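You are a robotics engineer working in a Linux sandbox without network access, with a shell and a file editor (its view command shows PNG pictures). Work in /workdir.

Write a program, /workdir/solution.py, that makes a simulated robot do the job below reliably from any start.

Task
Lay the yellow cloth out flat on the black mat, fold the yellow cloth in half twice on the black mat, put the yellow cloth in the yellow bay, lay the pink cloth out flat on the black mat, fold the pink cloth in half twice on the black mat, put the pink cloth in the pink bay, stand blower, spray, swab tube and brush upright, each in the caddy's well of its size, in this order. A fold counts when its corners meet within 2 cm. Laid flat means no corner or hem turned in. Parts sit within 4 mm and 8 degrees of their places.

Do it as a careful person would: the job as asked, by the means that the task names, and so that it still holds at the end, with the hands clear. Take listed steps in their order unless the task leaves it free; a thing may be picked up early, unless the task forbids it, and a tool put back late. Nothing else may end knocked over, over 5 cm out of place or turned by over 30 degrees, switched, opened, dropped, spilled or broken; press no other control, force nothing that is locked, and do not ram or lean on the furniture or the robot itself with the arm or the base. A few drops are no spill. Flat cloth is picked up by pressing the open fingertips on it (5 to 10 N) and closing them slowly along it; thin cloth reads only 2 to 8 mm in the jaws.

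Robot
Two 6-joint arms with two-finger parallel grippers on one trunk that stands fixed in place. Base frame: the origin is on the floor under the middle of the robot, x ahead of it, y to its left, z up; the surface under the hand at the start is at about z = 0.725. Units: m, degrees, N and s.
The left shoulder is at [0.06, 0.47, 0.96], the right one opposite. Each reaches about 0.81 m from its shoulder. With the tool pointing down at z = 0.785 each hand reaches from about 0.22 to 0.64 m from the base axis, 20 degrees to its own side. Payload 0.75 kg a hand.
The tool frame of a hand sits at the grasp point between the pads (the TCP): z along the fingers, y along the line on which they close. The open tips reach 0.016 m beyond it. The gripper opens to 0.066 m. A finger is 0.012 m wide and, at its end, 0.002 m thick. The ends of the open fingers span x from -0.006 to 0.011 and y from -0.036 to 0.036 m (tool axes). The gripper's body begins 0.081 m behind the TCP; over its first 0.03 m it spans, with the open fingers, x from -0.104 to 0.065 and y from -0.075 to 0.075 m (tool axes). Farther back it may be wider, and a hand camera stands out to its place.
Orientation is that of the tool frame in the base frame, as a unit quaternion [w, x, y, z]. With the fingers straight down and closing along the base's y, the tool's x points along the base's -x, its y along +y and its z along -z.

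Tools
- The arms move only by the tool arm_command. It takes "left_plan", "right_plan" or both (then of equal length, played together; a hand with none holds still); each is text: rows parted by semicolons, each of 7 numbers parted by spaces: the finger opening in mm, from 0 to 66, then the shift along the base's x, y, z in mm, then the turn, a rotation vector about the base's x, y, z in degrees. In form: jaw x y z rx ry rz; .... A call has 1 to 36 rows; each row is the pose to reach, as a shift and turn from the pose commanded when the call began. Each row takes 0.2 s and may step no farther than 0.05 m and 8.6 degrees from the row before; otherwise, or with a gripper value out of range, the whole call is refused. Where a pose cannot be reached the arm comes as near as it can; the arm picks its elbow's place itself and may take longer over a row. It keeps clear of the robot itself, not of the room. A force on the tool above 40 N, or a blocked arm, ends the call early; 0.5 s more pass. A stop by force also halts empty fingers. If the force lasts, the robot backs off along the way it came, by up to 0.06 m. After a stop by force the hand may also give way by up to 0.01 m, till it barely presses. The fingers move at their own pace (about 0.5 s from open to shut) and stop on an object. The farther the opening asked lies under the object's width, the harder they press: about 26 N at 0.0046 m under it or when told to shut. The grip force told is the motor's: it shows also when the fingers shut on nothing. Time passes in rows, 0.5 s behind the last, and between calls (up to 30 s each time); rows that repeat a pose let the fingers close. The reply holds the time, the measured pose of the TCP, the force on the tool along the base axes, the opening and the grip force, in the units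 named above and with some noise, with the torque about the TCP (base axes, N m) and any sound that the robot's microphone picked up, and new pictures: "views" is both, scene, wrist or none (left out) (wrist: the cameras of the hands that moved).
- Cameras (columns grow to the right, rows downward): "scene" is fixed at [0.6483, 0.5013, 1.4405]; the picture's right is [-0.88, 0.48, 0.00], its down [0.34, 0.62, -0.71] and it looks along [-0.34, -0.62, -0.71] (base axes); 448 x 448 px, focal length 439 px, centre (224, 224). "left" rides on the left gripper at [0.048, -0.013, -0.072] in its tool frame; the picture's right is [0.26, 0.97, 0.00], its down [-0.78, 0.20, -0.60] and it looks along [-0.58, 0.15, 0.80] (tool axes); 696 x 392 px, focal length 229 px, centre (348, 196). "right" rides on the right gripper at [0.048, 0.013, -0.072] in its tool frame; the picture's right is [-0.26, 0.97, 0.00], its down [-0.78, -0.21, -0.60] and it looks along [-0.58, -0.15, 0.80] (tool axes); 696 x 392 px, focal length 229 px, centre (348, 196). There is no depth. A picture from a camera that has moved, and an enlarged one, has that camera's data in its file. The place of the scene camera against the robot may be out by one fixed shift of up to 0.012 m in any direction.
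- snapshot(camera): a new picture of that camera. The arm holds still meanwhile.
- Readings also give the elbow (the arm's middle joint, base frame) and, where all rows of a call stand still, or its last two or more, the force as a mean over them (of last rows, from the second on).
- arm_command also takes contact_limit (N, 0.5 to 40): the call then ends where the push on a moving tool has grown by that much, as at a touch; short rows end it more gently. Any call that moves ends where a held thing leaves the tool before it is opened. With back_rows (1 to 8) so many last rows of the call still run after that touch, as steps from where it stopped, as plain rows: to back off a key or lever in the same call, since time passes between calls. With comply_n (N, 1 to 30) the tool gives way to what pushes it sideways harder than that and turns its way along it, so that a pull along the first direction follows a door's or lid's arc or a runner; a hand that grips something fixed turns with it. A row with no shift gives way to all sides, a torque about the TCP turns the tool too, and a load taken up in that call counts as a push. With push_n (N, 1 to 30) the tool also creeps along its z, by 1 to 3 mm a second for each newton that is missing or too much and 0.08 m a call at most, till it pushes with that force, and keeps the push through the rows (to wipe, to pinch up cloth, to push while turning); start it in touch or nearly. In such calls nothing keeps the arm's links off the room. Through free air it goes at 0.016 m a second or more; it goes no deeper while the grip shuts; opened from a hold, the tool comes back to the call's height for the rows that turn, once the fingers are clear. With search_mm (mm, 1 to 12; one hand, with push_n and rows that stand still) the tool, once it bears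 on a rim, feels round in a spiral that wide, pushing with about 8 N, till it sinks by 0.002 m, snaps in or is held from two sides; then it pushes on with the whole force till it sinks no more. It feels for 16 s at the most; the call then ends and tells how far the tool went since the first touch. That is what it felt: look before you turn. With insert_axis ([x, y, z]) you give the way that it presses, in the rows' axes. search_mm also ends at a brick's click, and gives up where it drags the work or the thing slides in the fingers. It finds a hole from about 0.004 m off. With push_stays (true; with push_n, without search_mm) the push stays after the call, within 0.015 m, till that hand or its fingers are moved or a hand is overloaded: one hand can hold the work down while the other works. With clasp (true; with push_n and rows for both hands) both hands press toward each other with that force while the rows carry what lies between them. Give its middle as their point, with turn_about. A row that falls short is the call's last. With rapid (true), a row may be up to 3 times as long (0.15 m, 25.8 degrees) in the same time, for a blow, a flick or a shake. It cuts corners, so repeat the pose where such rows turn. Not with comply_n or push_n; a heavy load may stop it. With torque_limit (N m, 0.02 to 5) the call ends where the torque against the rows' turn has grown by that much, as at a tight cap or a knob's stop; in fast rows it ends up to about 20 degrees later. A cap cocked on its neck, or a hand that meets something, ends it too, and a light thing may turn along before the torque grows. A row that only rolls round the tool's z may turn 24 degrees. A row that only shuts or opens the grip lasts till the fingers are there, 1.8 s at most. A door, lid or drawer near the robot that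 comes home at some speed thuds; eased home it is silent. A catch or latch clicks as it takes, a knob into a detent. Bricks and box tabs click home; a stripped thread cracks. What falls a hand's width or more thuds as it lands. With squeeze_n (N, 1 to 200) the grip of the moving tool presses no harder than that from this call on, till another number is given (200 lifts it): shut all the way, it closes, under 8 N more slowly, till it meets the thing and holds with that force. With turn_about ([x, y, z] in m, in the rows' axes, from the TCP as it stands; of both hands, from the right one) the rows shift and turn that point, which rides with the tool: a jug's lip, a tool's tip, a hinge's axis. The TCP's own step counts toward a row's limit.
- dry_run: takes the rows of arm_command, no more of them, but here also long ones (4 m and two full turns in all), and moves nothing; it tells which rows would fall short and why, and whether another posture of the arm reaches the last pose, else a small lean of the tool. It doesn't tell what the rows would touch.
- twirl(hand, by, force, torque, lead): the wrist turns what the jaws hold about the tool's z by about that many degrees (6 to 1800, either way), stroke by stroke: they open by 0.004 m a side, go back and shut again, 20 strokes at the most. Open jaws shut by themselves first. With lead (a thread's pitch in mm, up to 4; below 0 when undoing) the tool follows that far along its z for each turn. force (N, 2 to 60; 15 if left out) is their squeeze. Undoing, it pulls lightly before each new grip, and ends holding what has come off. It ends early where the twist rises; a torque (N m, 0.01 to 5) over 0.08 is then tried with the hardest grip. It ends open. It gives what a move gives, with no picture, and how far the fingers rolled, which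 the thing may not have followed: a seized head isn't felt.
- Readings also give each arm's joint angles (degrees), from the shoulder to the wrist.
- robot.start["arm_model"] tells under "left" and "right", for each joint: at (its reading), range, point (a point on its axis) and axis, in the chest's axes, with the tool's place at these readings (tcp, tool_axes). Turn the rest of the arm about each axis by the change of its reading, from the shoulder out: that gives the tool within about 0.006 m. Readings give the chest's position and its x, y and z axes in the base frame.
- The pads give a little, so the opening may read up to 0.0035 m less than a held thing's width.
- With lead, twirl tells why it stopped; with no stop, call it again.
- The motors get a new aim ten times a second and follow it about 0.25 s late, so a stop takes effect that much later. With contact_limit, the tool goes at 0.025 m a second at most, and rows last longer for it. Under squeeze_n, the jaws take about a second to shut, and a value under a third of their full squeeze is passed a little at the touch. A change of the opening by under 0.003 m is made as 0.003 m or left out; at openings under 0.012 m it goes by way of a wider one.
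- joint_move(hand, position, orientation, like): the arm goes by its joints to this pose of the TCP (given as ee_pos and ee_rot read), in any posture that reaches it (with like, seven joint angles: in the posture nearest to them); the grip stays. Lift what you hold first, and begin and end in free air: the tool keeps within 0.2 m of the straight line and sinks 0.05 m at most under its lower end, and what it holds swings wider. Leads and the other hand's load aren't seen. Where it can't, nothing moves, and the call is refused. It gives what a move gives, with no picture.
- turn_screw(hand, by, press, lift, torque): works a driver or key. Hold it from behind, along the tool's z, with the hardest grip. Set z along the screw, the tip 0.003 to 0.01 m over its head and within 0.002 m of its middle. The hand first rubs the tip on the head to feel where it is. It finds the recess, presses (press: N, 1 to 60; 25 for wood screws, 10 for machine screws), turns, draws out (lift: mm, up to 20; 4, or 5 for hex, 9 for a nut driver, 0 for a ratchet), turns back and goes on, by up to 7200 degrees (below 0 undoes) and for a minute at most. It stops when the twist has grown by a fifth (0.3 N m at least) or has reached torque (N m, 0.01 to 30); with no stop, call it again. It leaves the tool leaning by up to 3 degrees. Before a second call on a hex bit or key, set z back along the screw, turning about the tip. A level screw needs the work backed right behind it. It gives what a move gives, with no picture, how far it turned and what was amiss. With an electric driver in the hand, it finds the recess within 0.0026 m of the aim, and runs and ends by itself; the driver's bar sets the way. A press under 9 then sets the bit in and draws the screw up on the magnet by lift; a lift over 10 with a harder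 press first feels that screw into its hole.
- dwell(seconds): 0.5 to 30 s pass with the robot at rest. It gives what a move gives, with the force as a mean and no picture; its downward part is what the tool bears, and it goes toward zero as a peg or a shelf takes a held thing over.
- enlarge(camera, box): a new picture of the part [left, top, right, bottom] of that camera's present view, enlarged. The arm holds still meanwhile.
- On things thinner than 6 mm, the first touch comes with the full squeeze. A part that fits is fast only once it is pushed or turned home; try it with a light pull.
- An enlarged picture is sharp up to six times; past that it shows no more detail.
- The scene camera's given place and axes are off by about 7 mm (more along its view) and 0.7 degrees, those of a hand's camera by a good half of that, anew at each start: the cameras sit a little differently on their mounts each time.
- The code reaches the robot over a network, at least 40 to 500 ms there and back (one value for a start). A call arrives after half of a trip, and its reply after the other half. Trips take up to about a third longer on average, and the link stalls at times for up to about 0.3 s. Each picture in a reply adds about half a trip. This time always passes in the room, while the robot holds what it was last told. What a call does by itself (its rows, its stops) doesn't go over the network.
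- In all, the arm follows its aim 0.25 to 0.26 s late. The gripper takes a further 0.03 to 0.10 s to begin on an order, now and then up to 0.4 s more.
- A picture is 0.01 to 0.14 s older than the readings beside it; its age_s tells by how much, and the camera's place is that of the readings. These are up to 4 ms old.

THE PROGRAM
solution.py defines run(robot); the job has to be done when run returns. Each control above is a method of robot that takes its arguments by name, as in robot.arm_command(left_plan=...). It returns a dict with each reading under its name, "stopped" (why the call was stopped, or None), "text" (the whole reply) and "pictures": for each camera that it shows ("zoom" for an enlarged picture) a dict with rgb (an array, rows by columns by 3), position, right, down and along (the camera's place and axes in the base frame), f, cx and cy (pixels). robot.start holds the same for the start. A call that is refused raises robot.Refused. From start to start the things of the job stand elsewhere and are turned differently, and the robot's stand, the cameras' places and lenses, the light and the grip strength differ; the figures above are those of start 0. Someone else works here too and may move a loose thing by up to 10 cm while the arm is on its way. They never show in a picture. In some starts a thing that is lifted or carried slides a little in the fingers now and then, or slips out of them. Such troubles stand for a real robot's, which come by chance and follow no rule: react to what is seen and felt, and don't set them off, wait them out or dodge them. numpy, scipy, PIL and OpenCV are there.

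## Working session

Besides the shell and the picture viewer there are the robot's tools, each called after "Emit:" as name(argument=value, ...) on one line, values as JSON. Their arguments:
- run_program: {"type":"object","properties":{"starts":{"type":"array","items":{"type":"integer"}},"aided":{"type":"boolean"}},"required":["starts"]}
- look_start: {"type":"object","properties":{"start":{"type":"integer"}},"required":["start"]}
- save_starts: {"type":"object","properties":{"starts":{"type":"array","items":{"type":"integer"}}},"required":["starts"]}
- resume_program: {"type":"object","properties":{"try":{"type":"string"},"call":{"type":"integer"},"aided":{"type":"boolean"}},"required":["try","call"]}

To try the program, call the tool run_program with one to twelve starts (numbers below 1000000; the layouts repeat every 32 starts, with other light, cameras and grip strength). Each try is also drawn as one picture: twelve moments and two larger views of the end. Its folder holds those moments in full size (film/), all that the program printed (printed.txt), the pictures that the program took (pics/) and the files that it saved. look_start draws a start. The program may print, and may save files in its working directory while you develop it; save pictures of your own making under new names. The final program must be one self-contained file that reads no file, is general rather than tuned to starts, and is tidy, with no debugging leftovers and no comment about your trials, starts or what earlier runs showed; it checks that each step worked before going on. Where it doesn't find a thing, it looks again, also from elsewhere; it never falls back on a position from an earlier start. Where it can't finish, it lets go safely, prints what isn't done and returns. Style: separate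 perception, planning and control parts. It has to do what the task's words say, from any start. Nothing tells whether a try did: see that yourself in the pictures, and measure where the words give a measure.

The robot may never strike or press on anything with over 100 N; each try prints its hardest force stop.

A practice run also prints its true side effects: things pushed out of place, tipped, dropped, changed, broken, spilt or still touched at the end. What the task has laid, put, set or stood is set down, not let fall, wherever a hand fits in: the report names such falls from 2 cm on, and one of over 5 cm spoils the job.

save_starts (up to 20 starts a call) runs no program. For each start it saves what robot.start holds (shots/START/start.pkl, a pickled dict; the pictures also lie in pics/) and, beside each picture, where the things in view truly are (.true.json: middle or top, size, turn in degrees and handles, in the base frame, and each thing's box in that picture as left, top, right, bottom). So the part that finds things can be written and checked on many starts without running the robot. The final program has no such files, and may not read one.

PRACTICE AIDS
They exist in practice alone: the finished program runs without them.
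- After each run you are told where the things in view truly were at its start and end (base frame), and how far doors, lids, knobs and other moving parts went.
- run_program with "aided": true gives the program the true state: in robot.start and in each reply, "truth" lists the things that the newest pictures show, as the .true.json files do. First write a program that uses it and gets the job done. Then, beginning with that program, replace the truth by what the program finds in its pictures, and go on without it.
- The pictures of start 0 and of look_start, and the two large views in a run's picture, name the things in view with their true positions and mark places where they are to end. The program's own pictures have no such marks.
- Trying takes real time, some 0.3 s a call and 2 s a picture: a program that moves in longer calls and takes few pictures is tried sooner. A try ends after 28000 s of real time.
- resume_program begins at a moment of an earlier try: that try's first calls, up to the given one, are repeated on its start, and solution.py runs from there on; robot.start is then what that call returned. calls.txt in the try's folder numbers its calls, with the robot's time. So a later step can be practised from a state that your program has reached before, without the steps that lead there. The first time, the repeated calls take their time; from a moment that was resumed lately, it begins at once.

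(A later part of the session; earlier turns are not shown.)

```bash
cd /workdir; cat src/c_planning2.py
```

```text
# --------------------------------------------------------------------------------------
# Planning: taking hold of cloth
# --------------------------------------------------------------------------------------
SIDES = {"left": 1, "right": -1}


def tilted(pose, toward, degrees):
    """The pose with its fingertips kept in place and pointing more toward a direction."""
    return tip_pose(pose.tip, turn(-np.radians(degrees) * at_height(left_of(toward), 0.0)) @ pose.R)


def leaning_into_reach(arm, pose):
    """The pose with its fingertips kept in place, leaning outward as far as it takes."""
    for lean in range(0, 70, 2):
        leaning = tilted(pose, direction(radial(arm, pose.tip)), lean)
        if arm.inverse(leaning)[1] > 0.016:
            break
    return leaning


def rolled(arm, pose, toward, degrees):
    """The pose tilted by up to so many degrees, as far as the wrist stays well bent and off the trunk."""
    poses = (tilted(pose, toward, tilt) for tilt in (np.linspace(degrees, 0, 8, endpoint=False) if degrees else ()))
    return next((each for each in poses if arm.inverse(each)[0][4] > np.radians(15) and arm.off_trunk(each) > 0.001), pose)


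def can_follow(arm, poses):
    """Whether the arm reaches all the poses, one after the other without unwinding a joint."""
    angles = np.array([arm.inverse(pose)[0] for pose in poses])
    return all(arm.reaches(pose, 0.008) for pose in poses) and np.abs(np.diff(angles, axis=0)).max() < np.radians(100)


def between(start, end, count):
    """So many even steps from one list of numbers to another, without the start."""
    return list(np.linspace(np.asarray(start, float), np.asarray(end, float), count + 1)[1:])


@dataclass
class Grasp:
    """The open fingertips press on at `pose`, and the tool goes by `drift`. After the share
    `wait` of that way they shut, while the tool tilts by `roll`."""

    pose: Pose
    yaw: float
    opening: float
    drift: np.ndarray
    force: float
    cost: float
    wait: float = 0.0
    roll: float = 0.0

    def closed(self, share):
        """How far the fingers have moved at a share of the way."""
        return max(0.0, (share - self.wait) / (1 - self.wait))

    def moved(self, pose, share):
        """Where a share of the way leads from a pose."""
        pose = pose.shifted(share * self.drift)
        return tilted(pose, unit(self.drift[:2]), self.closed(share) * self.roll) if self.roll else pose

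    @property
    def shut(self):
        return self.moved(self.pose, 1.0)

    @property
    def fingertips(self):
        return self.pose.tip[:2] + np.outer([-1, 1], self.pose.R[:2, 1]) * self.opening / 2000


def grasps_at(arm, tip, closing, opening, tilt, drift, force, cost=0.0):
    """The ways to set both fingertips down round `tip`, closing along a direction."""
    found = []
    for yaw in heading(closing) + np.array([90, -90]):
        twist = abs(wrap(yaw - radial(arm, tip)))
        poses = ((lean, tilted(tip_pose(tip, tool_axes(yaw, lean if twist < 100 else -0.7 * lean)), closing, tilt))
                 for lean in range(0, 41, 4))
        poses = ((lean, pose) for lean, pose in poses if arm.reaches(pose) and arm.reaches(pose.shifted(drift + 0.04 * UP)))
        found += [Grasp(pose, yaw, opening, drift, force, cost + (lean / 40) ** 2 + (twist / 150) ** 2)
                  for lean, pose in itertools.islice(poses, 0, 7, 3)]
    return sorted(found, key=lambda grasp: grasp.cost)


def scoops(arm, edge, inward, opening=42.0, tilt=5.5, cost=0.0, beside=0.005, drift=0.011, force=8.5):
    """Grasps of all the layers at an edge: the outer fingertip comes down beside it and
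    pushes it up against the inner one."""
    middle = edge + at_height((opening / 2000 - beside) * inward, opening / 2000 * np.sin(np.radians(tilt)))
    return grasps_at(arm, middle, inward, opening, tilt, at_height(drift * inward, edge[2] - middle[2]), force, cost)


def steep_scoops(arm, edge, inward, beside):
    """Scoops in which the inner fingertip keeps clear of the cloth till they shut."""
    return scoops(arm, edge, inward, 42.0, 12.0, beside=beside, drift=0.003, force=6.0)


def double_scoops(arm, edge, inward):
    """Scoops of two loose layers. The inner fingertip first draws the top one back, so that the
    outer one meets the lower one, and the tool tilts on so that it keeps down."""
    return [replace(grasp, wait=0.36, roll=4.0) for grasp in scoops(arm, edge, inward, 33.0, 6.0, beside=0.013, drift=0.022)]


def ironing_strokes(arm, middle, outward, cost=0.0):
    """Strokes that turn out an edge: one fingertip pins the cloth while the other, opening,
    runs under what is turned in and over the crease."""
    return grasps_at(arm, at_height(middle, MAT_Z), outward, 8.0, 3.5, at_height(0.032 * outward, 0.002), 7.0, cost)


def nudges(arm, middle, shift):
    """Strokes in which both fingertips, side by side, push the top layer along."""
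    return grasps_at(arm, middle, left_of(unit(shift)), 30.0, 0.0, at_height(shift, 0.0), 7.0)


def pinches(arm, middle, closing, opening=40.0, cost=0.0):
    """Grasps of the top layer alone: both fingertips press on it and raise a ridge."""
    return grasps_at(arm, middle, closing, opening, 0.0, np.zeros(3), 8.0, cost)


@dataclass
class Span:
    """Two hands that hold the ends of a line. A state of it is: x, y and z of its middle,
    its heading from right to left, its length, and the fingers' roll toward its right."""

    arms: dict
    twists: dict

    def poses(self, state):
        x, y, z, bearing, length, roll = state
        along = direction(bearing)
        for pitch in range(0, 41, 6):
            poses = {}
            for hand, side in SIDES.items():
                axes = tool_axes(bearing + self.twists[hand], pitch, heading(-side * along))
                pose = tip_pose(np.array([x, y, z]) + at_height(side * length / 2 * along, 0.0), axes)
                poses[hand] = leaning_into_reach(self.arms[hand], rolled(self.arms[hand], pose, -left_of(along), roll))
            if hands_gap(*poses.values()) > 0.015:
                break
        return poses

    def paths(self, states):
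        poses = [self.poses(state) for state in states]
        return {hand: [pair[hand] for pair in poses] for hand in HANDS}

    def can_follow(self, grasps, states):
        paths = self.paths(states)
        return (all(can_follow(self.arms[hand], [grasps[hand].shut] + paths[hand]) for hand in HANDS)
                and all(hands_gap(*pair) > 0.005 for pair in zip(*paths.values())))


def span_state(poses):
    """The state of the line between the fingertips at these poses."""
    across = (poses["left"].tip - poses["right"].tip)[:2]
    return np.array([*(poses["left"].tip + poses["right"].tip) / 2, 90 + wrap(heading(across) - 90), norm(across), 0.0])


def grasp_pairs(options):
    """Pairs of grasps that keep the hands clear of each other, the handiest first."""
    for pair in sorted(itertools.product(options["left"], options["right"]), key=lambda pair: pair[0].cost + pair[1].cost):
        if all(hands_gap(*(grasp.pose.toward(grasp.shut, share) for grasp in pair)) > 0.01 for share in (0, 1)):
            yield dict(zip(HANDS, pair))


# --------------------------------------------------------------------------------------
# Planning: opening a crumpled cloth
# --------------------------------------------------------------------------------------
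@dataclass
class Table:
    """What the cloth's plans need to know of the place of work."""

    arms: dict
    mat: Pose
    caddy: Pose
    other_cloth: np.ndarray

    def off_mat(self, place):
        """How far a place lies outside the mat; below zero, inside it."""
        return float((np.abs(self.mat.inverse().apply(at_height(place, 0.0))[:2]) - MAT_SIZE / 2).max())

    def surface(self, place):
        return at_height(place, MAT_Z if self.off_mat(place) < 0 else TABLE_Z)

    def is_clear(self, grasp):
        """Whether the fingertips keep on the table and off the caddy and the other cloth, and
        do not run into the mat's edge as they shut."""
        end = self.off_mat(grasp.shut.tip)
        return not any(tip[0] < self.on_mat(TABLE_EDGE + 0.01, 0.0)[0] or over_caddy(self.caddy, tip, 0.015)
                       or (np.linalg.norm(self.other_cloth - tip, axis=1) < 0.018).any()
                       or end < 0.004 and self.off_mat(tip) > max(-0.003, end + 0.004) for tip in grasp.fingertips)

    def on_mat(self, x, y):
        """A place given from the mat's middle along its sides."""
        return self.mat.apply([x, y, 0.0])[:2]

    @property
    def is_crowded(self):
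        """Whether the other cloth has come too near to the mat."""
        return bool((self.other_cloth[:, 1] < self.mat.p[1] + 0.21).any())

    @property
    def lane(self):
        """The y of the free lane, between both arms, in which a cloth is opened."""
        ahead = self.other_cloth[self.other_cloth[:, 1] > self.mat.p[1], 1]
        return float(np.clip(ahead.min(initial=1.0) - 0.17, self.mat.p[1] + 0.04, 0.0))


@dataclass
class Handle:
    """A place on a cloth's rim by which it may be taken."""

    point: np.ndarray
    inward: np.ndarray
    merit: float
    corner: Corner = None

    @property
    def is_square(self):
        return self.corner is not None and abs(self.corner.angle - 90) < 22 and self.corner.crookedness < 0.002


@dataclass
class History:
    """What the last moves tell of a cloth: which way it trailed, where likely corners were let
    go, whether it may lie double, where a grasp came up empty, and whether the last move was in vain."""

    trail: np.ndarray = None
    released: list = field(default_factory=list)
    doubled: bool = False
    missed: list = field(default_factory=list)
    in_vain: bool = False


def find_handles(shape, history):
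    """The corners of the silhouette, by how likely each is a corner of the cloth, and plain
    places on its outer rim between them. What hung lowest, and so trailed, is a corner."""
    handles = []
    for corner in shape.corners:
        merit = 0.7 * np.exp(-((corner.angle - 90) / 25) ** 2 - (corner.crookedness / 0.003) ** 2) + 0.1
        if history.trail is not None:
            merit += 0.8 * np.exp((corner.point @ history.trail - shape.extent(history.trail)[1]) / 0.05)
        merit += (-0.4 if history.in_vain else 0.5) * any(norm(corner.point - place) < 0.055 for place in history.released)
        square = corner.crookedness < 0.003
        handles.append(Handle(corner.point, corner.inward if square else shape.inward(corner.index), merit, corner))
    hull = cv2.convexHull((1000 * shape.rim).astype(np.float32))
    for index in range(0, len(shape.rim), 25):
        point = shape.rim[index]
        if cv2.pointPolygonTest(hull, tuple(1000 * point), True) < 5 and all(norm(point - h.point) > 0.02 for h in handles):
            handles.append(Handle(point, shape.inward(index), 0.0))
    for handle in handles:
        handle.merit -= 0.3 * sum(norm(handle.point - place) < 0.03 for place in history.missed)
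    return handles


def handle_grasps(table, hand, shape, handle, history, toward=None):
    """Grasps by a handle, best on its side toward a place. They keep away from the very tip
    of a corner, which would stay curled from the crease."""
    arm, found = table.arms[hand], []
    if history.doubled != (sum(norm(handle.point - place) < 0.03 for place in history.missed) % 3 == 2):
        for swing, cost in ((-45, 0.0), (45, 0.0), (0, 1.0), (-75, 1.0), (75, 1.0)):
            target, closing = handle.point + 0.045 * handle.inward, direction(heading(handle.inward) + swing)
            first, last = shape.section(target, closing, 0.07)
            if first < -0.023 and last > 0.023:
                found += pinches(arm, table.surface(target), closing, 42.0, cost)
        return [grasp for grasp in found if table.is_clear(grasp)]
    index = int(np.linalg.norm(shape.rim - handle.point, axis=1).argmin())
    pointed = handle.corner is not None and handle.corner.angle < 135
    for run, swing in itertools.product((-38, 38) if pointed else (-30, 0, 30), (0, -30, 30)):
        site = (index + run) % len(shape.rim)
        aside = 0.0 if toward is None or not pointed else 1 - unit(shape.rim[site] - handle.point) @ unit(toward - handle.point)
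        closing = direction(heading(shape.inward(site, 12)) + swing)
        found += scoops(arm, table.surface(shape.rim[site]), closing, cost=(swing / 60) ** 2 + 0.3 * aside)
    return [grasp for grasp in found if table.is_clear(grasp)]


def hem_direction(handle, other):
    """The direction of the straight hem that leads from a square corner toward another, or None."""
    if not handle.is_square:
        return None
    hem = max((handle.corner.ahead, handle.corner.behind), key=lambda way: way @ (other.point - handle.point))
    return hem if hem @ unit(other.point - handle.point) > 0.85 else None


@dataclass
class Spread:
    """A plan to take a cloth by two places, draw them apart and lay it out. Only for a hem is
    the `lay` known beforehand: it is drawn to just under its length, since a hard pull would
    crease it from end to end."""

    handles: dict
    grasps: dict
    span: Span
    lay: list = None


def rise(table, poses, lay=None):
    """The states from where the hands took hold up to where the cloth hangs free."""
    now = span_state(poses)
    if lay is None:
        return between(now, [0.36, table.lane, MAT_Z + 0.3, 90.0, now[4], 0.0], 4)
    top = np.array([max(0.28, now[0] - 0.2 * (lay[0][2] - MAT_Z)), *lay[0][1:4], now[4], 0.0])
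    return between(now, top, 3) + between(top, lay[0], 3)


def outward_lay(table, length):
    """Trails the cloth out away from the robot, which leaves its lowest corners handy."""
    start = np.array([max(table.on_mat(-0.165, 0)[0], 0.27), table.lane, MAT_Z + 0.28, 90.0, length, 0.0])
    return [start] + between(start, [start[0] + 0.335, table.lane, MAT_Z + 0.022, 90.0, length, 0.0], 6)


def mat_lay(table, length, ways, end):
    """Trails a hanging cloth out over the mat, square with it, as far as `end`. It is first let down
    in front of the table, whose edge combs out the lower hem; `ways` count from that edge."""
    ways = [(max(TABLE_EDGE + run, 0.185 - table.mat.p[0]), z) for run, z in ways] + [(end, 0.016)]
    ways = ways[:1] + [way for start, stop in zip(ways, ways[1:]) for way in between(start, stop, 2)]
    return [np.array([*table.on_mat(x, 0.02), MAT_Z + z, heading(table.mat.R[:, 1]), length, np.interp(table.mat.p[0] + x, (0.19, 0.28), (-25, 0))])
            for x, z in ways]


def hem_grasps(table, hand, shape, handle, hem, history):
    """Scoops across a hem, as near to its end as it lies straight; after a miss, steep ones."""
    inward = left_of(hem) * np.sign(left_of(hem) @ handle.inward)
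    steep = sum(norm(handle.point - place) < 0.03 for place in history.missed) % 2
    for run, beside in itertools.product((0.021, 0.028, 0.035), (0.005, -0.004)):
        inside = handle.point + run * hem + 0.02 * inward
        first, _ = shape.section(inside, inward, 0.04)
        arm, edge = table.arms[hand], table.surface(inside + first * inward)
        found = steep_scoops(arm, edge, inward, beside) if steep else scoops(arm, edge, inward, 36.0, 4.0, beside=beside)
        if first < -0.014 and any(map(table.is_clear, found)):
            return list(filter(table.is_clear, found))
    return []


def hem_spread(table, shape, handles, history):
    """A spread by the two ends of one hem, which is to end on the mat, or None."""
    hems = {hand: hem_direction(handles[hand], handles[other]) for hand, other in zip(HANDS, HANDS[::-1])}
    if history.doubled or any(hem is None for hem in hems.values()):
        return None
    options = {hand: hem_grasps(table, hand, shape, handles[hand], hem, history) for hand, hem in hems.items()}
    for grasps in itertools.islice(grasp_pairs(options), 4):
        span = Span(table.arms, {hand: grasps[hand].yaw - heading(-side * hems[hand]) for hand, side in SIDES.items()})
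        shut = {hand: grasp.shut for hand, grasp in grasps.items()}
        length = span_state(shut)[4] + CLOTH_SIDE - norm(handles["left"].point - handles["right"].point) - 0.007
        lay = mat_lay(table, length, ((-0.04, 0.29), (-0.04, 0.175), (0.06, 0.14), (0.18, 0.07)), 0.098)
        if span.can_follow(grasps, rise(table, shut, lay) + lay):
            return Spread(handles, grasps, span, lay)
    return None


def rough_spread(table, shape, handles, history):
    options = {hand: handle_grasps(table, hand, shape, handles[hand], history, handles[other].point)
               for hand, other in zip(HANDS, HANDS[::-1])}
    for grasps in itertools.islice(grasp_pairs(options), 4):
        shut = {hand: grasp.shut for hand, grasp in grasps.items()}
        _, _, _, bearing, length, _ = span_state(shut)
        span = Span(table.arms, {hand: grasp.yaw - bearing for hand, grasp in grasps.items()})
        if span.can_follow(grasps, rise(table, shut) + outward_lay(table, length)):
            return Spread(handles, grasps, span)
    return None


def pair_merit(shape, one, other):
    """Best are two likely corners a side's length apart, with all the cloth on one side of them."""
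    length = norm(one.point - other.point)
    offsets = (shape.rim - one.point) @ left_of(unit(other.point - one.point))
    beyond = min(offsets.max(), -offsets.min())
    return one.merit + other.merit - 8 * max(0.0, 0.23 - length) - 20 * max(0.0, length - 0.275) - 12 * beyond


def near_hem(shape):
    """The ends of the side toward the robot, if the cloth lies nearly open and that side is whole."""
    quad = Quad(shape)
    if shape.area < 0.7 * CLOTH_SIDE ** 2 or abs(quad.lengths[3] - CLOTH_SIDE) > 0.02:
        return []
    corners = [Corner(quad.corners[k], unit(quad.sides[k]), -unit(quad.sides[k - 1]), 0.0, 0) for k in (3, 0)]
    return [{hand: Handle(corner.point, corner.inward, 1.0, corner) for hand, corner in zip(HANDS, corners)}]


def handle_pairs(shape, history):
    """Places for both hands, the most promising first."""
    pairs = [(pair_merit(shape, *pair), sorted(pair, key=lambda handle: -handle.point[1]))
             for pair in itertools.combinations(find_handles(shape, history), 2) if norm(pair[0].point - pair[1].point) > 0.15]
    return [dict(zip(HANDS, order)) for merit, pair in sorted(pairs, key=lambda entry: -entry[0])[:12] if merit > 0.6
            for order in [pair, pair[::-1]][:1 + (abs(unit(pair[0].point - pair[1].point)[1]) < 0.5)]]


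def plan_spread(table, shape, history):
    """The most promising spread that the arms can do, by a hem if they can, or None."""
    pairs = handle_pairs(shape, history)
    for planner, handles in [*itertools.product([hem_spread], pairs[:6] + near_hem(shape)), *itertools.product([rough_spread], pairs)]:
        plan = planner(table, shape, handles, history)
        if plan:
            dbg("spread merit", [round(float(h.merit), 2) for h in handles.values()], planner.__name__)  #dbg
            return plan
    return None


@dataclass
class Drag:
    """A plan to hang a cloth from one hand and trail it out."""

    hand: str
    handle: Handle
    grasp: Grasp
    rise: list
    lay: list


def drag_ends(table, hand, aside):
    """Where the hand begins and ends its trail: across the lane or, `aside`, far to the left of it."""
    if aside:
        start, end = table.on_mat(-0.1, 0.37), table.on_mat(0.16, 0.37)
    else:
        start = np.array([max(table.on_mat(-0.11, 0)[0], 0.32), table.lane - SIDES[hand] * 0.21])
        end = start + [0.12, SIDES[hand] * 0.39]
    return at_height(start, MAT_Z + 0.35), at_height(end, MAT_Z + 0.022)


def drag_by(table, hand, handle, grasp, aside):
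    arm, (start, end) = table.arms[hand], drag_ends(table, hand, aside)
    first = radial(arm, grasp.shut.tip) + wrap(grasp.yaw - radial(arm, grasp.shut.tip))
    outward = radial(arm, (start + end) / 2)
    untwisted = wrap(first + heading(start - end) - heading(handle.inward) - outward)
    top = at_height(0.6 * grasp.shut.tip + 0.4 * start, start[2])
    for limit in (120, 80, 40):
        yaw = outward + np.clip(untwisted, -limit, limit)
        halfway = [*top, (first + yaw) / 2]
        rise, lay = ([leaning_into_reach(arm, tip_pose(way[:3], tool_axes(way[3]))) for way in ways] for ways in (
            between([*grasp.shut.tip, first], halfway, 3) + between(halfway, [*start, yaw], 3),
            between([*start, yaw], [*end, yaw], 6)))
        if can_follow(arm, [grasp.shut] + rise + lay):
            return Drag(hand, handle, grasp, rise, lay)
    return None


def plan_drag(table, shape, history, aside=False):
    """A drag by the likeliest corner that a hand can get, or None."""
    handles = sorted(find_handles(shape, history), key=lambda handle: -handle.merit - 3 * norm(handle.point - shape.centre))
    for handle in handles:
        options = [(hand, grasp) for hand in HANDS for grasp in handle_grasps(table, hand, shape, handle, history)]
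        for hand, grasp in sorted(options, key=lambda option: option[1].cost)[:5]:
            plan = drag_by(table, hand, handle, grasp, aside)
            if plan:
                return plan
    return None


# --------------------------------------------------------------------------------------
# Planning: folding and stowing
# --------------------------------------------------------------------------------------
FOLD_BIAS = 0.0


def plan_ironing(lacks, tried):
    """The places to iron next: the worst of the surest kind that is left, well apart. A place
    is tried again only if it has got better."""
    left = [lack for lack in lacks if lack.is_curable and not any(
        norm(lack.point - old.point) < 0.04 and lack.outward @ old.outward > 0.6 and lack.depth > old.depth - 0.004 for old in tried)]
    surest, chosen = max(1, min((lack.rank for lack in left), default=0)), []
    for lack in sorted(left, key=lambda lack: (-lack.depth - 0.3 * norm(lack.point - np.mean([each.point for each in lacks], axis=0)))):
        if lack.rank <= surest and all(norm(lack.point - other.point) > 0.07 for other in chosen):
            chosen.append(lack)
    return chosen[:5]


def ironing_stroke(table, lack):
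    """A hand and its stroke that turns out an edge, or None if neither hand can."""
    options = []
    for swing in (0, -20, 20, -35, 35):
        outward = direction(heading(lack.outward) + swing)
        middle = lack.point - np.clip(lack.depth + 0.02, 0.035, 0.052) * outward
        if not over_caddy(table.caddy, middle + 0.067 * outward, 0.012):
            options += [(hand, stroke) for hand in HANDS for stroke in ironing_strokes(table.arms[hand], middle, outward, (swing / 30) ** 2)]
    return min(options, key=lambda option: option[1].cost, default=None)


def unrolling_strokes(arms, held, ways):
    """The strokes that turn out, each its way, what hands at these poses let go."""
    options = {hand: [stroke for stroke in ironing_strokes(arms[hand], held[hand].tip[:2] - 0.033 * way, way)
                      if stroke.pose.R[:, 0] @ held[hand].R[:, 0] > 0] for hand, way in ways.items()}
    if len(options) == 2:
        return next(grasp_pairs(options), {})
    return {hand: found[0] for hand, found in options.items() if found}


def plan_first_fold(table, sheet, bay):
    """A spread by the middles of the side hems, which lays the cloth down doubled, in line with
    the bay; or None. What the sides fall short is mostly curled up at the far hem."""
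    handles, options = {}, {}
    for hand, side in (("left", 2), ("right", 0)):
        middle = sheet.middle_of(side) + (0.25 * (CLOTH_SIDE - sheet.lengths[side]) + FOLD_BIAS) * sheet.inward(3)
        handles[hand] = Handle(middle, sheet.inward(side), 1.0)
        options[hand] = pinches(table.arms[hand], at_height(middle + 0.021 * sheet.inward(side), MAT_Z), unit(sheet.sides[side]))
    end = min(table.mat.inverse().apply(at_height(bay, 0.0))[0] + 0.045, 0.07)
    for grasps in itertools.islice(grasp_pairs(options), 4):
        shut = {hand: grasp.shut for hand, grasp in grasps.items()}
        _, _, _, bearing, length, _ = span_state(shut)
        span = Span(table.arms, {hand: grasp.yaw - bearing for hand, grasp in grasps.items()})
        lay = mat_lay(table, length + 0.004, ((-0.03, 0.16), (-0.03, 0.078), (0.035, 0.06), (0.09, 0.035)), end)
        if span.can_follow(grasps, rise(table, shut, lay) + lay):
            return Spread(handles, grasps, span, lay)
    return None


def held_pose(arm, place, z, yaw, toward, tilt):
    return leaning_into_reach(arm, rolled(arm, tip_pose(at_height(place, z), tool_axes(yaw)), toward, tilt))


def second_fold_path(arm, grasp, end):
    """The arc that turns the held edge over."""
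    start = grasp.shut.tip[:2]
    return [held_pose(arm, start + share * (end - start), MAT_Z + z, grasp.yaw, unit(end - start), tilt) for share, z, tilt in (
        (0.08, 0.035, 7), (0.25, 0.07, 4), (0.5, 0.1, 0), (0.75, 0.08, 0), (0.95, 0.045, 0), (1.0, 0.018, 0))]


def stowing_paths(arm, grasp, start, bay, caddy):
    """The way of the held fold: over to the bay's line, over the wall and down at the bay's far
    side, the hand turning with the way; and the sweep that lays the fold down."""
    back = caddy.R[:2, 1]
    wall, end = bay + 0.09 * back, bay - 0.047 * back
    run, aside = (start - wall) @ back, (start - wall) - (start - wall) @ back * back
    shares = np.linspace(1, 0, 7)[1:]
    places = [wall + share * run * back + aside * np.sin(share * np.pi / 2) ** 3 for share in shares] + [bay + 0.03 * back, end + 0.008 * back, end]
    heights = [*np.interp(shares, (0, 0.3, 1), (0.052, 0.045, 0.012)), 0.05, 0.044, 0.022]
    trailing = [unit(before - place) for before, place in zip([start] + places, places)]
    twist = wrap(grasp.yaw - heading(grasp.drift))
    way = [held_pose(arm, place, MAT_Z + z, heading(unit(trail + back)) + twist, back, 12) for place, z, trail in zip(places, heights, trailing)]
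    return way, [held_pose(arm, end - run * back, MAT_Z + z, heading(back) + twist, back, tilt)
                 for run, z, tilt in ((0.015, 0.026, 8), (0.03, 0.038, 4), (0.03, 0.09, 0))]


def evening_nudges(arm, lengths, bay, caddy):
    """Strokes that bring the top layer in a bay, whose sides have these lengths, out to its full width."""
    shortfall = CLOTH_SIDE / 2 - min(lengths[3], (lengths[1] + lengths[3]) / 2)
    if not 0.006 < shortfall < 0.026:
        return []
    return nudges(arm, at_height(bay + caddy.R[:2, :2] @ [-0.02, 0.012], BAY_Z + 0.005), min(shortfall, 0.018) * caddy.R[:2, 1])


def plan_fetch(table, heap):
    """A drag that lifts a cloth out of its bay by a place on top, or None."""
    grasps = pinches(table.arms["right"], at_height(heap, BAY_Z + 0.004), direction(0))
    return next(filter(None, (drag_by(table, "right", Handle(heap, direction(-90), 0.0), grasp, False) for grasp in grasps)), None)
```

```bash
cd /workdir; cat src/e_job2.py src/e_job.py src/f_run.py
```

```text
# --------------------------------------------------------------------------------------
# The job: one cloth
# --------------------------------------------------------------------------------------
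class ClothJob:
    """Lays one cloth flat, folds it twice and puts it in its bay, looking after each move."""

    MOVES = 30
    ATTEMPTS = 10

    def __init__(self, rig, colour):
        self.rig, self.colour = rig, colour
        self.other_colour = next(other for other in BAY_CENTRES if other != colour)
        self.table = Table(rig.kinematics, rig.calibration.place("mat"), rig.calibration.place("caddy"), np.zeros((0, 2)))
        self.bay = self.table.caddy.apply(at_height(BAY_CENTRES[colour], 0.0))[:2]
        self.history, self.expected, self.leeway = History(), None, 0.0

    def silhouette(self, view, grid, colour):
        return cloth_silhouette(view, colour, grid, barred=over_caddy(self.table.caddy, grid.points(0.0), 0.003))

    def places_to_look(self):
        """Where the cloth should be, then where the scene camera shows it, then all over the table."""
        if self.expected is not None:
            yield self.expected
        self.rig.rest(*HANDS)
        shape = self.silhouette(self.rig.look("scene"), Grid(np.array([0.15, -0.6]), np.array([0.8, 0.55]), 0.002), self.colour)
        if shape:
            yield shape.centre
        yield from (self.table.on_mat(0.0, y) for y in (0.0, 0.25, 0.45))

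    def find(self, cover=0.16):
        """The cloth's silhouette, from a viewpoint that shows all of it."""
        for centre in self.places_to_look():
            best = None
            for attempt in range(3):
                hand = "left" if centre[1] > (0.08 if attempt < 2 else -0.05) else "right"
                view, grid = self.rig.survey(hand, centre, cover + 0.02 * attempt, 0.07)
                shape = self.silhouette(view, grid, self.colour)
                if shape is None:
                    break
                best = min(best or shape, shape, key=lambda found: found.hidden)
                if shape.hidden < 0.015:
                    break
                dbg("hidden", shape.hidden); draw(shape, view, "hidden")  #dbg
                centre = (shape.rim.min(axis=0) + shape.rim.max(axis=0)) / 2
            if best:
                other = self.silhouette(view, grid, self.other_colour)
                self.table.other_cloth = other.rim if other else self.table.other_cloth
                self.expected = best.centre
                report(self, best); checkpoint(self, 'see')  #dbg
                return best
        raise Unfinished(f"the {self.colour} cloth was not found")

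    def lies_open(self, quad):
        """Whether the cloth lies on the mat and open but for its very edges."""
        dbg("quad", mm(quad.lengths), "dent bulge blunt skew margin", mm([quad.dent, quad.bulge, quad.blunt, quad.skew, quad.margin_on(self.table.mat, MAT_SIZE)]), mm(quad.blunts))  #dbg
        return (np.all(np.abs(quad.lengths - CLOTH_SIDE + 0.026) < 0.043) and quad.skew < 0.035 and quad.dent < 0.035
                and quad.blunt < 0.04 and quad.margin_on(self.table.mat, MAT_SIZE) > -0.015)

    def stroke_out(self, plan):
        if plan:
            hand, stroke = plan
            if self.rig.approach({hand: stroke}):
                self.rig.iron({hand: stroke})
            self.rig.withdraw([hand])

    def iron(self, sheet):
        """Strokes out the edges that are turned up or in, while that promises to be enough.
        Gives the sheet as it then lies."""
        tried = []
        for _ in range(3):
            lacks = plan_ironing(find_lacks(sheet), tried)
            offsets(self, sheet, "iron"); dbg("lacks", [(each.rank, mm(each.depth)) for each in lacks])  #dbg
            plans = list(filter(None, [ironing_stroke(self.table, lack) for lack in lacks]))
            if not plans or not self.lies_open(sheet):
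                break
            tried += lacks
            draw(sheet.shape, sheet.shape.view, "iron", [(s.pose.tip[:2], s.pose.tip[:2] + 1.8 * s.drift[:2]) for _, s in plans])  #dbg
            for plan in plans:
                self.stroke_out(plan)
            sheet = Quad(self.find())
        return sheet

    def lay_flat(self):
        """Spreads the cloth by ever better corners, and irons it, till it lies flat on the mat."""
        best_area, idle, tolerance = 0.0, 0, 0.014
        for _ in range(self.MOVES):
            sheet = Quad(self.find())
            if self.table.is_crowded and self.make_room():
                continue
            if self.lies_open(sheet):
                sheet = self.iron(sheet)
                dbg("worst", mm(worst_lack(sheet)))  #dbg
                if worst_lack(sheet) < tolerance and sheet.skew < 0.02 and sheet.margin_on(self.table.mat, MAT_SIZE) > -0.008:
                    return sheet
                tolerance += 0.001
            shape = sheet.shape
            best_area, idle = (shape.area, 0) if shape.area > best_area + 0.003 else (best_area, idle + 1)
            self.history.in_vain = idle > 0 and shape.area < 0.8 * CLOTH_SIDE ** 2
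            stuck = idle > 3 and self.history.in_vain
            spread = None if stuck else plan_spread(self.table, shape, self.history)
            if spread:
                show(shape, "spread", spread.grasps, spread.handles)  #dbg
                (self.lay_on_mat if spread.lay else self.spread)(spread)
                continue
            drag = plan_drag(self.table, shape, self.history)
            if drag is None:
                raise Unfinished(f"the {self.colour} cloth is out of reach")
            show(shape, "drag", {drag.hand: drag.grasp}, {drag.hand: drag.handle})  #dbg
            self.drag(drag)
            best_area, idle = 0.0, 0
        raise Unfinished(f"the {self.colour} cloth could not be laid flat")

    def make_room(self):
        """Drags the other cloth away from the mat. Gives whether it could be reached."""
        other = ClothJob(self.rig, self.other_colour)
        other.expected = self.table.other_cloth.mean(axis=0)
        shape = other.find()
        plan = plan_drag(other.table, shape, other.history, aside=True) or plan_drag(other.table, shape, other.history)
        if plan:
            show(shape, "drag", {plan.hand: plan.grasp}, {plan.hand: plan.handle}); dbg("ROOM")  #dbg
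            other.drag(plan)
            self.table.other_cloth, self.history = np.zeros((0, 2)), History()
        return plan is not None

    def take(self, grasps, handles):
        """Takes hold and lifts a little. If a hand is empty, lets go again and notes where."""
        rig = self.rig
        if len(rig.take(grasps)) == len(grasps):
            rig.shift({hand: 0.025 * UP for hand in grasps}, speed=0.08)
            state(rig, grasps, "lifted")  #dbg
        empty = [hand for hand in grasps if hand not in rig.holding(grasps) or rig.jaw[hand] > 0]
        if empty:
            dbg("MISSED", empty)  #dbg
            self.history.missed += [handles[hand].point for hand in empty]
            rig.let_go(grasps)
        return not empty

    def set_down(self, hands):
        """After a move was cut short: lowers whatever the hands hold on to the table."""
        rig = self.rig
        dbg("SET DOWN")  #dbg
        ends = {hand: rig.pose(hand) for hand in hands}
        aside = at_height(self.table.on_mat(0.0, 0.05) - np.mean([pose.tip[:2] for pose in ends.values()], axis=0), 0.0)
        for height in (max(0.82, *(pose.tip[2] for pose in ends.values())), MAT_Z + 0.035):
            rig.follow({hand: leaning_into_reach(rig.kinematics[hand], tip_pose(at_height(pose.tip + aside, height), pose.R))
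                        for hand, pose in ends.items()}, speed=0.12)
        rig.let_go(hands)
        self.history, self.expected = History(), self.table.on_mat(0.0, 0.05)

    def drag(self, plan):
        rig, hand = self.rig, plan.hand
        if not self.take({hand: plan.grasp}, {hand: plan.handle}):
            return
        if rig.pursue({hand: plan.rise}, pause=2) or rig.pursue({hand: plan.lay}):
            return self.set_down([hand])
        rig.let_go([hand])
        start, end = plan.rise[-1].tip[:2], plan.lay[-1].tip[:2]
        self.history = History(unit(start - end), [end] * int(plan.handle.merit > 0.9))
        self.expected = end + 0.15 * self.history.trail

    def tauten(self, span, now):
        """Draws the hands apart till the cloth between them is taut. Gives its length, or None."""
        rig, now = self.rig, now.copy()
        length = span_state({hand: rig.pose(hand) for hand in HANDS})[4]
        for step in range(10):
            now[4] += 0.022
            stop = rig.follow(span.paths([now]), speed=0.07, pause=1)
            before, length = length, span_state({hand: rig.pose(hand) for hand in HANDS})[4]
            pull = (rig.force("right") - rig.force("left"))[:2] @ direction(now[3])
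            dbg("tauten", mm([now[4], length, length - before]), round(pull, 1))  #dbg
            if stop or len(rig.holding(HANDS)) < 2 or length > 0.34:
                break
            if pull > 16 or step and length - before < 0.01:
                return length - 0.004
        return None

    def spread(self, plan):
        """Hangs the cloth from both hands, draws it taut and trails it out."""
        rig, span = self.rig, plan.span
        if not self.take(plan.grasps, plan.handles):
            return
        *up, hanging = rise(self.table, {hand: rig.pose(hand) for hand in HANDS})
        if rig.pursue(span.paths([*up, hanging])):
            return self.set_down(HANDS)
        taut = self.tauten(span, hanging)
        length = taut or span_state({hand: rig.pose(hand) for hand in HANDS})[4]
        start, *lay = outward_lay(self.table, length)
        state(rig, HANDS, "taut neat False")  #dbg
        if (rig.pursue(span.paths(between([*hanging[:4], length, 0.0], start, 3)), pause=3)
                or rig.pursue(span.paths(lay), speed=0.15, pause=1)):
            return self.set_down(HANDS)
        ends = [rig.pose(hand).tip[:2] for hand in HANDS if plan.handles[hand].merit > 0.9]
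        rig.let_go(HANDS)
        self.history = History(direction(180), ends, doubled=taut is not None and taut > 0.255)
        self.expected = lay[-1][:2] + 0.115 * self.history.trail

    def lay_on_mat(self, plan):
        """Hangs the cloth from a line across it and trails it on to the mat. Gives whether it did."""
        rig, span, lay = self.rig, plan.span, plan.lay
        if not self.take(plan.grasps, plan.handles):
            return False
        if (rig.pursue(span.paths(rise(self.table, {hand: rig.pose(hand) for hand in HANDS}, lay)), speed=0.17, pause=3)
                or rig.pursue(span.paths(lay[1:]), speed=0.13, pause=1)):
            self.set_down(HANDS)
            return False
        state(rig, HANDS, "laid")  #dbg
        self.unroll({hand: direction(lay[-1][3] - 90 + 15 * side) for hand, side in SIDES.items()})
        self.history, self.expected = History(direction(180)), lay[-1][:2] - [0.1, 0.0]
        return True

    def unroll(self, ways):
        """Lets go of an edge that was trailed to its place, and strokes out what the fingers had rolled up."""
        rig = self.rig
        strokes = unrolling_strokes(rig.kinematics, {hand: rig.pose(hand) for hand in ways}, ways)
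        dbg("unroll", list(strokes))  #dbg
        rig.grip({hand: 34.0 for hand in ways})
        rig.shift({hand: 0.03 * UP for hand in ways}, speed=0.1)
        if strokes:
            rig.iron(strokes)
        rig.withdraw(ways)

    def fold_lengthwise(self, sheet):
        """Lifts the cloth by the middles of its side hems and trails it on to the mat, doubled."""
        plan = plan_first_fold(self.table, sheet, self.bay)
        show(sheet.shape, "fold1", plan.grasps if plan else {})  #dbg
        if plan is None or not self.lay_on_mat(plan):
            return None
        self.history, self.expected = History(direction(180), doubled=True), plan.lay[-1][:2] - [0.045, 0.0]
        return self.inspect_strip()

    def inspect_strip(self):
        """The once folded cloth if it is neat, else None."""
        strip = Strip(self.find(0.14))
        dbg("strip", mm(strip.lengths), "dent bulge blunt skew margin", mm([strip.dent, strip.bulge, strip.blunt, strip.skew, strip.margin_on(self.table.mat, MAT_SIZE)]), "short", mm(strip.shortfalls()))  #dbg
        show(strip.shape, "strip", {}); offsets(self, strip, "strip"); checkpoint(self, "strip")  #dbg
        return strip if strip.is_neat(self.leeway) else None

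    def raise_end(self, strip):
        """Scoops up the strip's right end and lifts it a little. Gives the rest of its way, or None
        after laying it back, unless both layers have come along."""
        rig, hand = self.rig, "right"
        arm, along = rig.kinematics[hand], strip.inward(0)
        grasp = next(iter(double_scoops(arm, at_height(strip.rim_at(0), MAT_Z), along)), None)
        if grasp is None or not rig.take({hand: grasp}):
            rig.let_go([hand])
            return None
        lifted, *arc = second_fold_path(arm, grasp, strip.middle_of(2) - 0.022 * along)
        rig.pursue({hand: [lifted]}, speed=0.1, pause=2)
        view = rig.look(hand)
        bared = strip.rim_at(0) + np.array(list(itertools.product(np.linspace(-0.008, 0.008, 5), (0.01, 0.014, 0.018))))
        left_behind = shows_colour(view, self.colour, bared, MAT_Z)
        dbg("lift2", "left behind", "%.2f" % left_behind, "%.2f" % left_behind); dsave("lift2", (view, strip.rim_at(0))); dimg("lift2", view.rgb)  #dbg
        if rig.holding([hand]) and left_behind < 0.7:
            return arc
        rig.pursue({hand: [grasp.shut.shifted(0.016 * UP)]}, speed=0.1, pause=1)
        self.unroll({hand: -along})
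        return None

    def fold_across(self, strip):
        """Turns the strip's right half over on to the left one."""
        rig, hand = self.rig, "right"
        for tries_left in (2, 1, 0):
            arc = self.raise_end(strip)
            if arc:
                break
            strip = tries_left and self.inspect_strip()
            if not strip:
                return None
        along = unit(strip.middle_of(2) - strip.middle_of(0))
        if rig.pursue({hand: arc}, speed=0.1, pause=1):
            self.set_down([hand])
            return None
        rig.settle([hand], 0.003, 2)
        state(rig, [hand], "laid")  #dbg
        self.unroll({hand: along})
        rig.look("scene"); spread_of(self.colour)  #dbg
        self.stroke_out(ironing_stroke(self.table, Lack(strip.corners[3] - 0.004 * left_of(along), direction(heading(along) + 30), 0.03)))
        self.expected = strip.centre + 0.06 * along
        return self.inspect_packet()

    def inspect_packet(self):
        """The twice folded cloth if it is neat, or gets so once its top corner is stroked out; else None."""
        packet = Packet(self.find(0.1))
        report_packet(self, packet)  #dbg
        if packet.is_compact(self.leeway) and not packet.is_neat(self.leeway):
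            lack = packet.corners[3] - packet.face[3]
            self.stroke_out(ironing_stroke(self.table, Lack(packet.face[3] - 0.008 * unit(packet.inward(0) + packet.inward(1)), unit(lack), norm(lack))))
            packet = Packet(self.find(0.1))
            report_packet(self, packet)  #dbg
        return packet if packet.is_neat(self.leeway) else None

    def stow(self, packet):
        """Draws the folded cloth by its fold, low over the caddy's wall, into its bay."""
        rig, hand = self.rig, "right"
        arm = rig.kinematics[hand]
        grasp = next(iter(scoops(arm, at_height(packet.middle_of(0), MAT_Z), packet.inward(0), 32.0, 12.0, drift=0.014, force=7.0)), None)
        if grasp is None or not rig.take({hand: grasp}):
            rig.let_go([hand])
            return False
        way, sweep = stowing_paths(arm, grasp, rig.pose(hand).tip[:2], self.bay, self.table.caddy)
        if rig.pursue({hand: way}, speed=0.08, pause=1):
            self.set_down([hand])
            return False
        rig.settle([hand], 0.003, 2)
        state(rig, [hand], "laid")  #dbg
        rig.grip({hand: 22.0})
        rig.follow({hand: sweep}, speed=0.06)
        return True

    def view_of_bay(self):
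        return self.rig.survey("right", self.bay, 0.085, 0.02, (0.3,))[0]

    def even_out(self):
        """Pushes back the top layer, which slips in the stowing. Gives whether the cloth then lies well in its bay."""
        caddy = self.table.caddy
        for tries_left in (2, 1, 0):
            view = self.view_of_bay()
            face = stowed_face(view, self.colour, self.bay, caddy)
            report_bay(self, view, face)  #dbg
            if face is None:
                return False
            lengths = side_lengths(face)
            strokes = evening_nudges(self.rig.kinematics["right"], lengths, self.bay, caddy)
            if not (tries_left and strokes):
                return bool(np.all(np.abs(lengths - CLOTH_SIDE / 2) < 0.014 + self.leeway))
            self.rig.nudge("right", strokes[0])

    def fetch(self):
        """Takes the cloth out of its bay again, if it lies there."""
        for _ in range(3):
            heap = heap_in_bay(self.view_of_bay(), self.colour, self.bay)
            plan = None if heap is None else plan_fetch(self.table, heap)
            dbg("FETCH", heap, plan is not None)  #dbg
            if plan is None:
                return
            self.drag(plan)

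    def do(self):
        _ST["cloth"] = self.colour  #dbg
        for attempt in range(self.ATTEMPTS):
            self.leeway = 0.001 * max(0, attempt - 2)
            sheet = self.lay_flat()
            checkpoint(self, "flat")  #dbg
            strip = self.fold_lengthwise(sheet)
            packet = strip and self.fold_across(strip)
            if packet and self.stow(packet) and self.even_out():
                dbg("STOWED", self.colour, attempt)  #dbg
                return
            if packet:
                self.fetch()
        raise Unfinished(f"the {self.colour} cloth could not be folded and put in its bay")


# --------------------------------------------------------------------------------------
# The job: finding one's bearings
# --------------------------------------------------------------------------------------
LEAST_CONTRAST = {"mat": 0.13, "caddy": 0.065}


def rough_places(views):
    """Places of the mat and the caddy, from as many of the views as it takes, or None."""
    found = {}
    for view in views:
        for thing, least in LEAST_CONTRAST.items():
            contrast, place = search_place(view, thing)
            dbg(thing, contrast, place)  #dbg
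            if contrast > found.get(thing, (least,))[0]:
                found[thing] = (contrast, place)
        if len(found) == 2:
            return {thing: place for thing, (_, place) in found.items()}
    return None


def views_of_table(rig):
    """A view of the scene camera, then views of the right hand's from one place after another."""
    yield rig.look("scene")
    for spot in [(0.55, -0.25), (0.42, -0.2), (0.5, -0.05), (0.45, -0.4), (0.3, -0.25)]:
        pose = within_reach(rig.kinematics["right"], Pose(at_height(spot, 1.06), tool_axes(10, 15)))
        rig.follow({"right": pose}, jaws={"right": 0}, pause=1)
        yield rig.look("right")


def tour(rig, hand, target):
    """Views of a place from many poses of a hand."""
    views = []
    for pose in calibration_poses(rig.kinematics[hand], target):
        rig.follow({hand: pose}, jaws={hand: 0}, pause=1)
        views.append(rig.look(hand))
    rig.follow({hand: REST[hand]})
    return views


def calibrate(rig):
    """Fits both arms' errors and the places of mat and caddy to pictures from many poses."""
    rig.follow(REST, pause=1)
    places = rough_places(views_of_table(rig))
    for attempt in range(3):
        if places is None:
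            break
        views = {hand: tour(rig, hand, (1 - share) * places["mat"][:2] + share * places["caddy"][:2])
                 for hand, share in (("right", 0.35), ("left", -0.15))}
        if fit_calibration(rig.calibration, views, places["mat"]):
            rig.aim.update({hand: rig.pose(hand) for hand in HANDS})
            return
        rig.calibration.forget()
        places = rough_places(itertools.islice(views_of_table(rig), 1 + 2 * attempt, None))
    raise Unfinished("the mat and the caddy were not both found")


# --------------------------------------------------------------------------------------
# The job: all of it
# --------------------------------------------------------------------------------------
def clear_hands(rig):
    """Opens the hands and takes them up to their places of rest."""
    rig.grip({hand: FULL_OPEN for hand in HANDS}, rows=3)
    rig.rest(*HANDS)


def run(robot):
    rig = Rig(robot)
    items = ItemJob(rig)
    steps = [("find the mat and the caddy", lambda: calibrate(rig))]
    steps += [(f"fold and stow the {colour} cloth", lambda colour=colour: ClothJob(rig, colour).do()) for colour in BAY_CENTRES]
    steps += [(f"stand the {item.name} in its well", lambda item=item: items.stand(item)) for item in ITEMS]
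    try:
        while steps:
            steps[0][1]()
            steps.pop(0)
    except (Unfinished, robot.Refused) as trouble:
        print(f"Stopped: {trouble}. Not done: " + "; ".join(name for name, _ in steps))
    clear_hands(rig)
```

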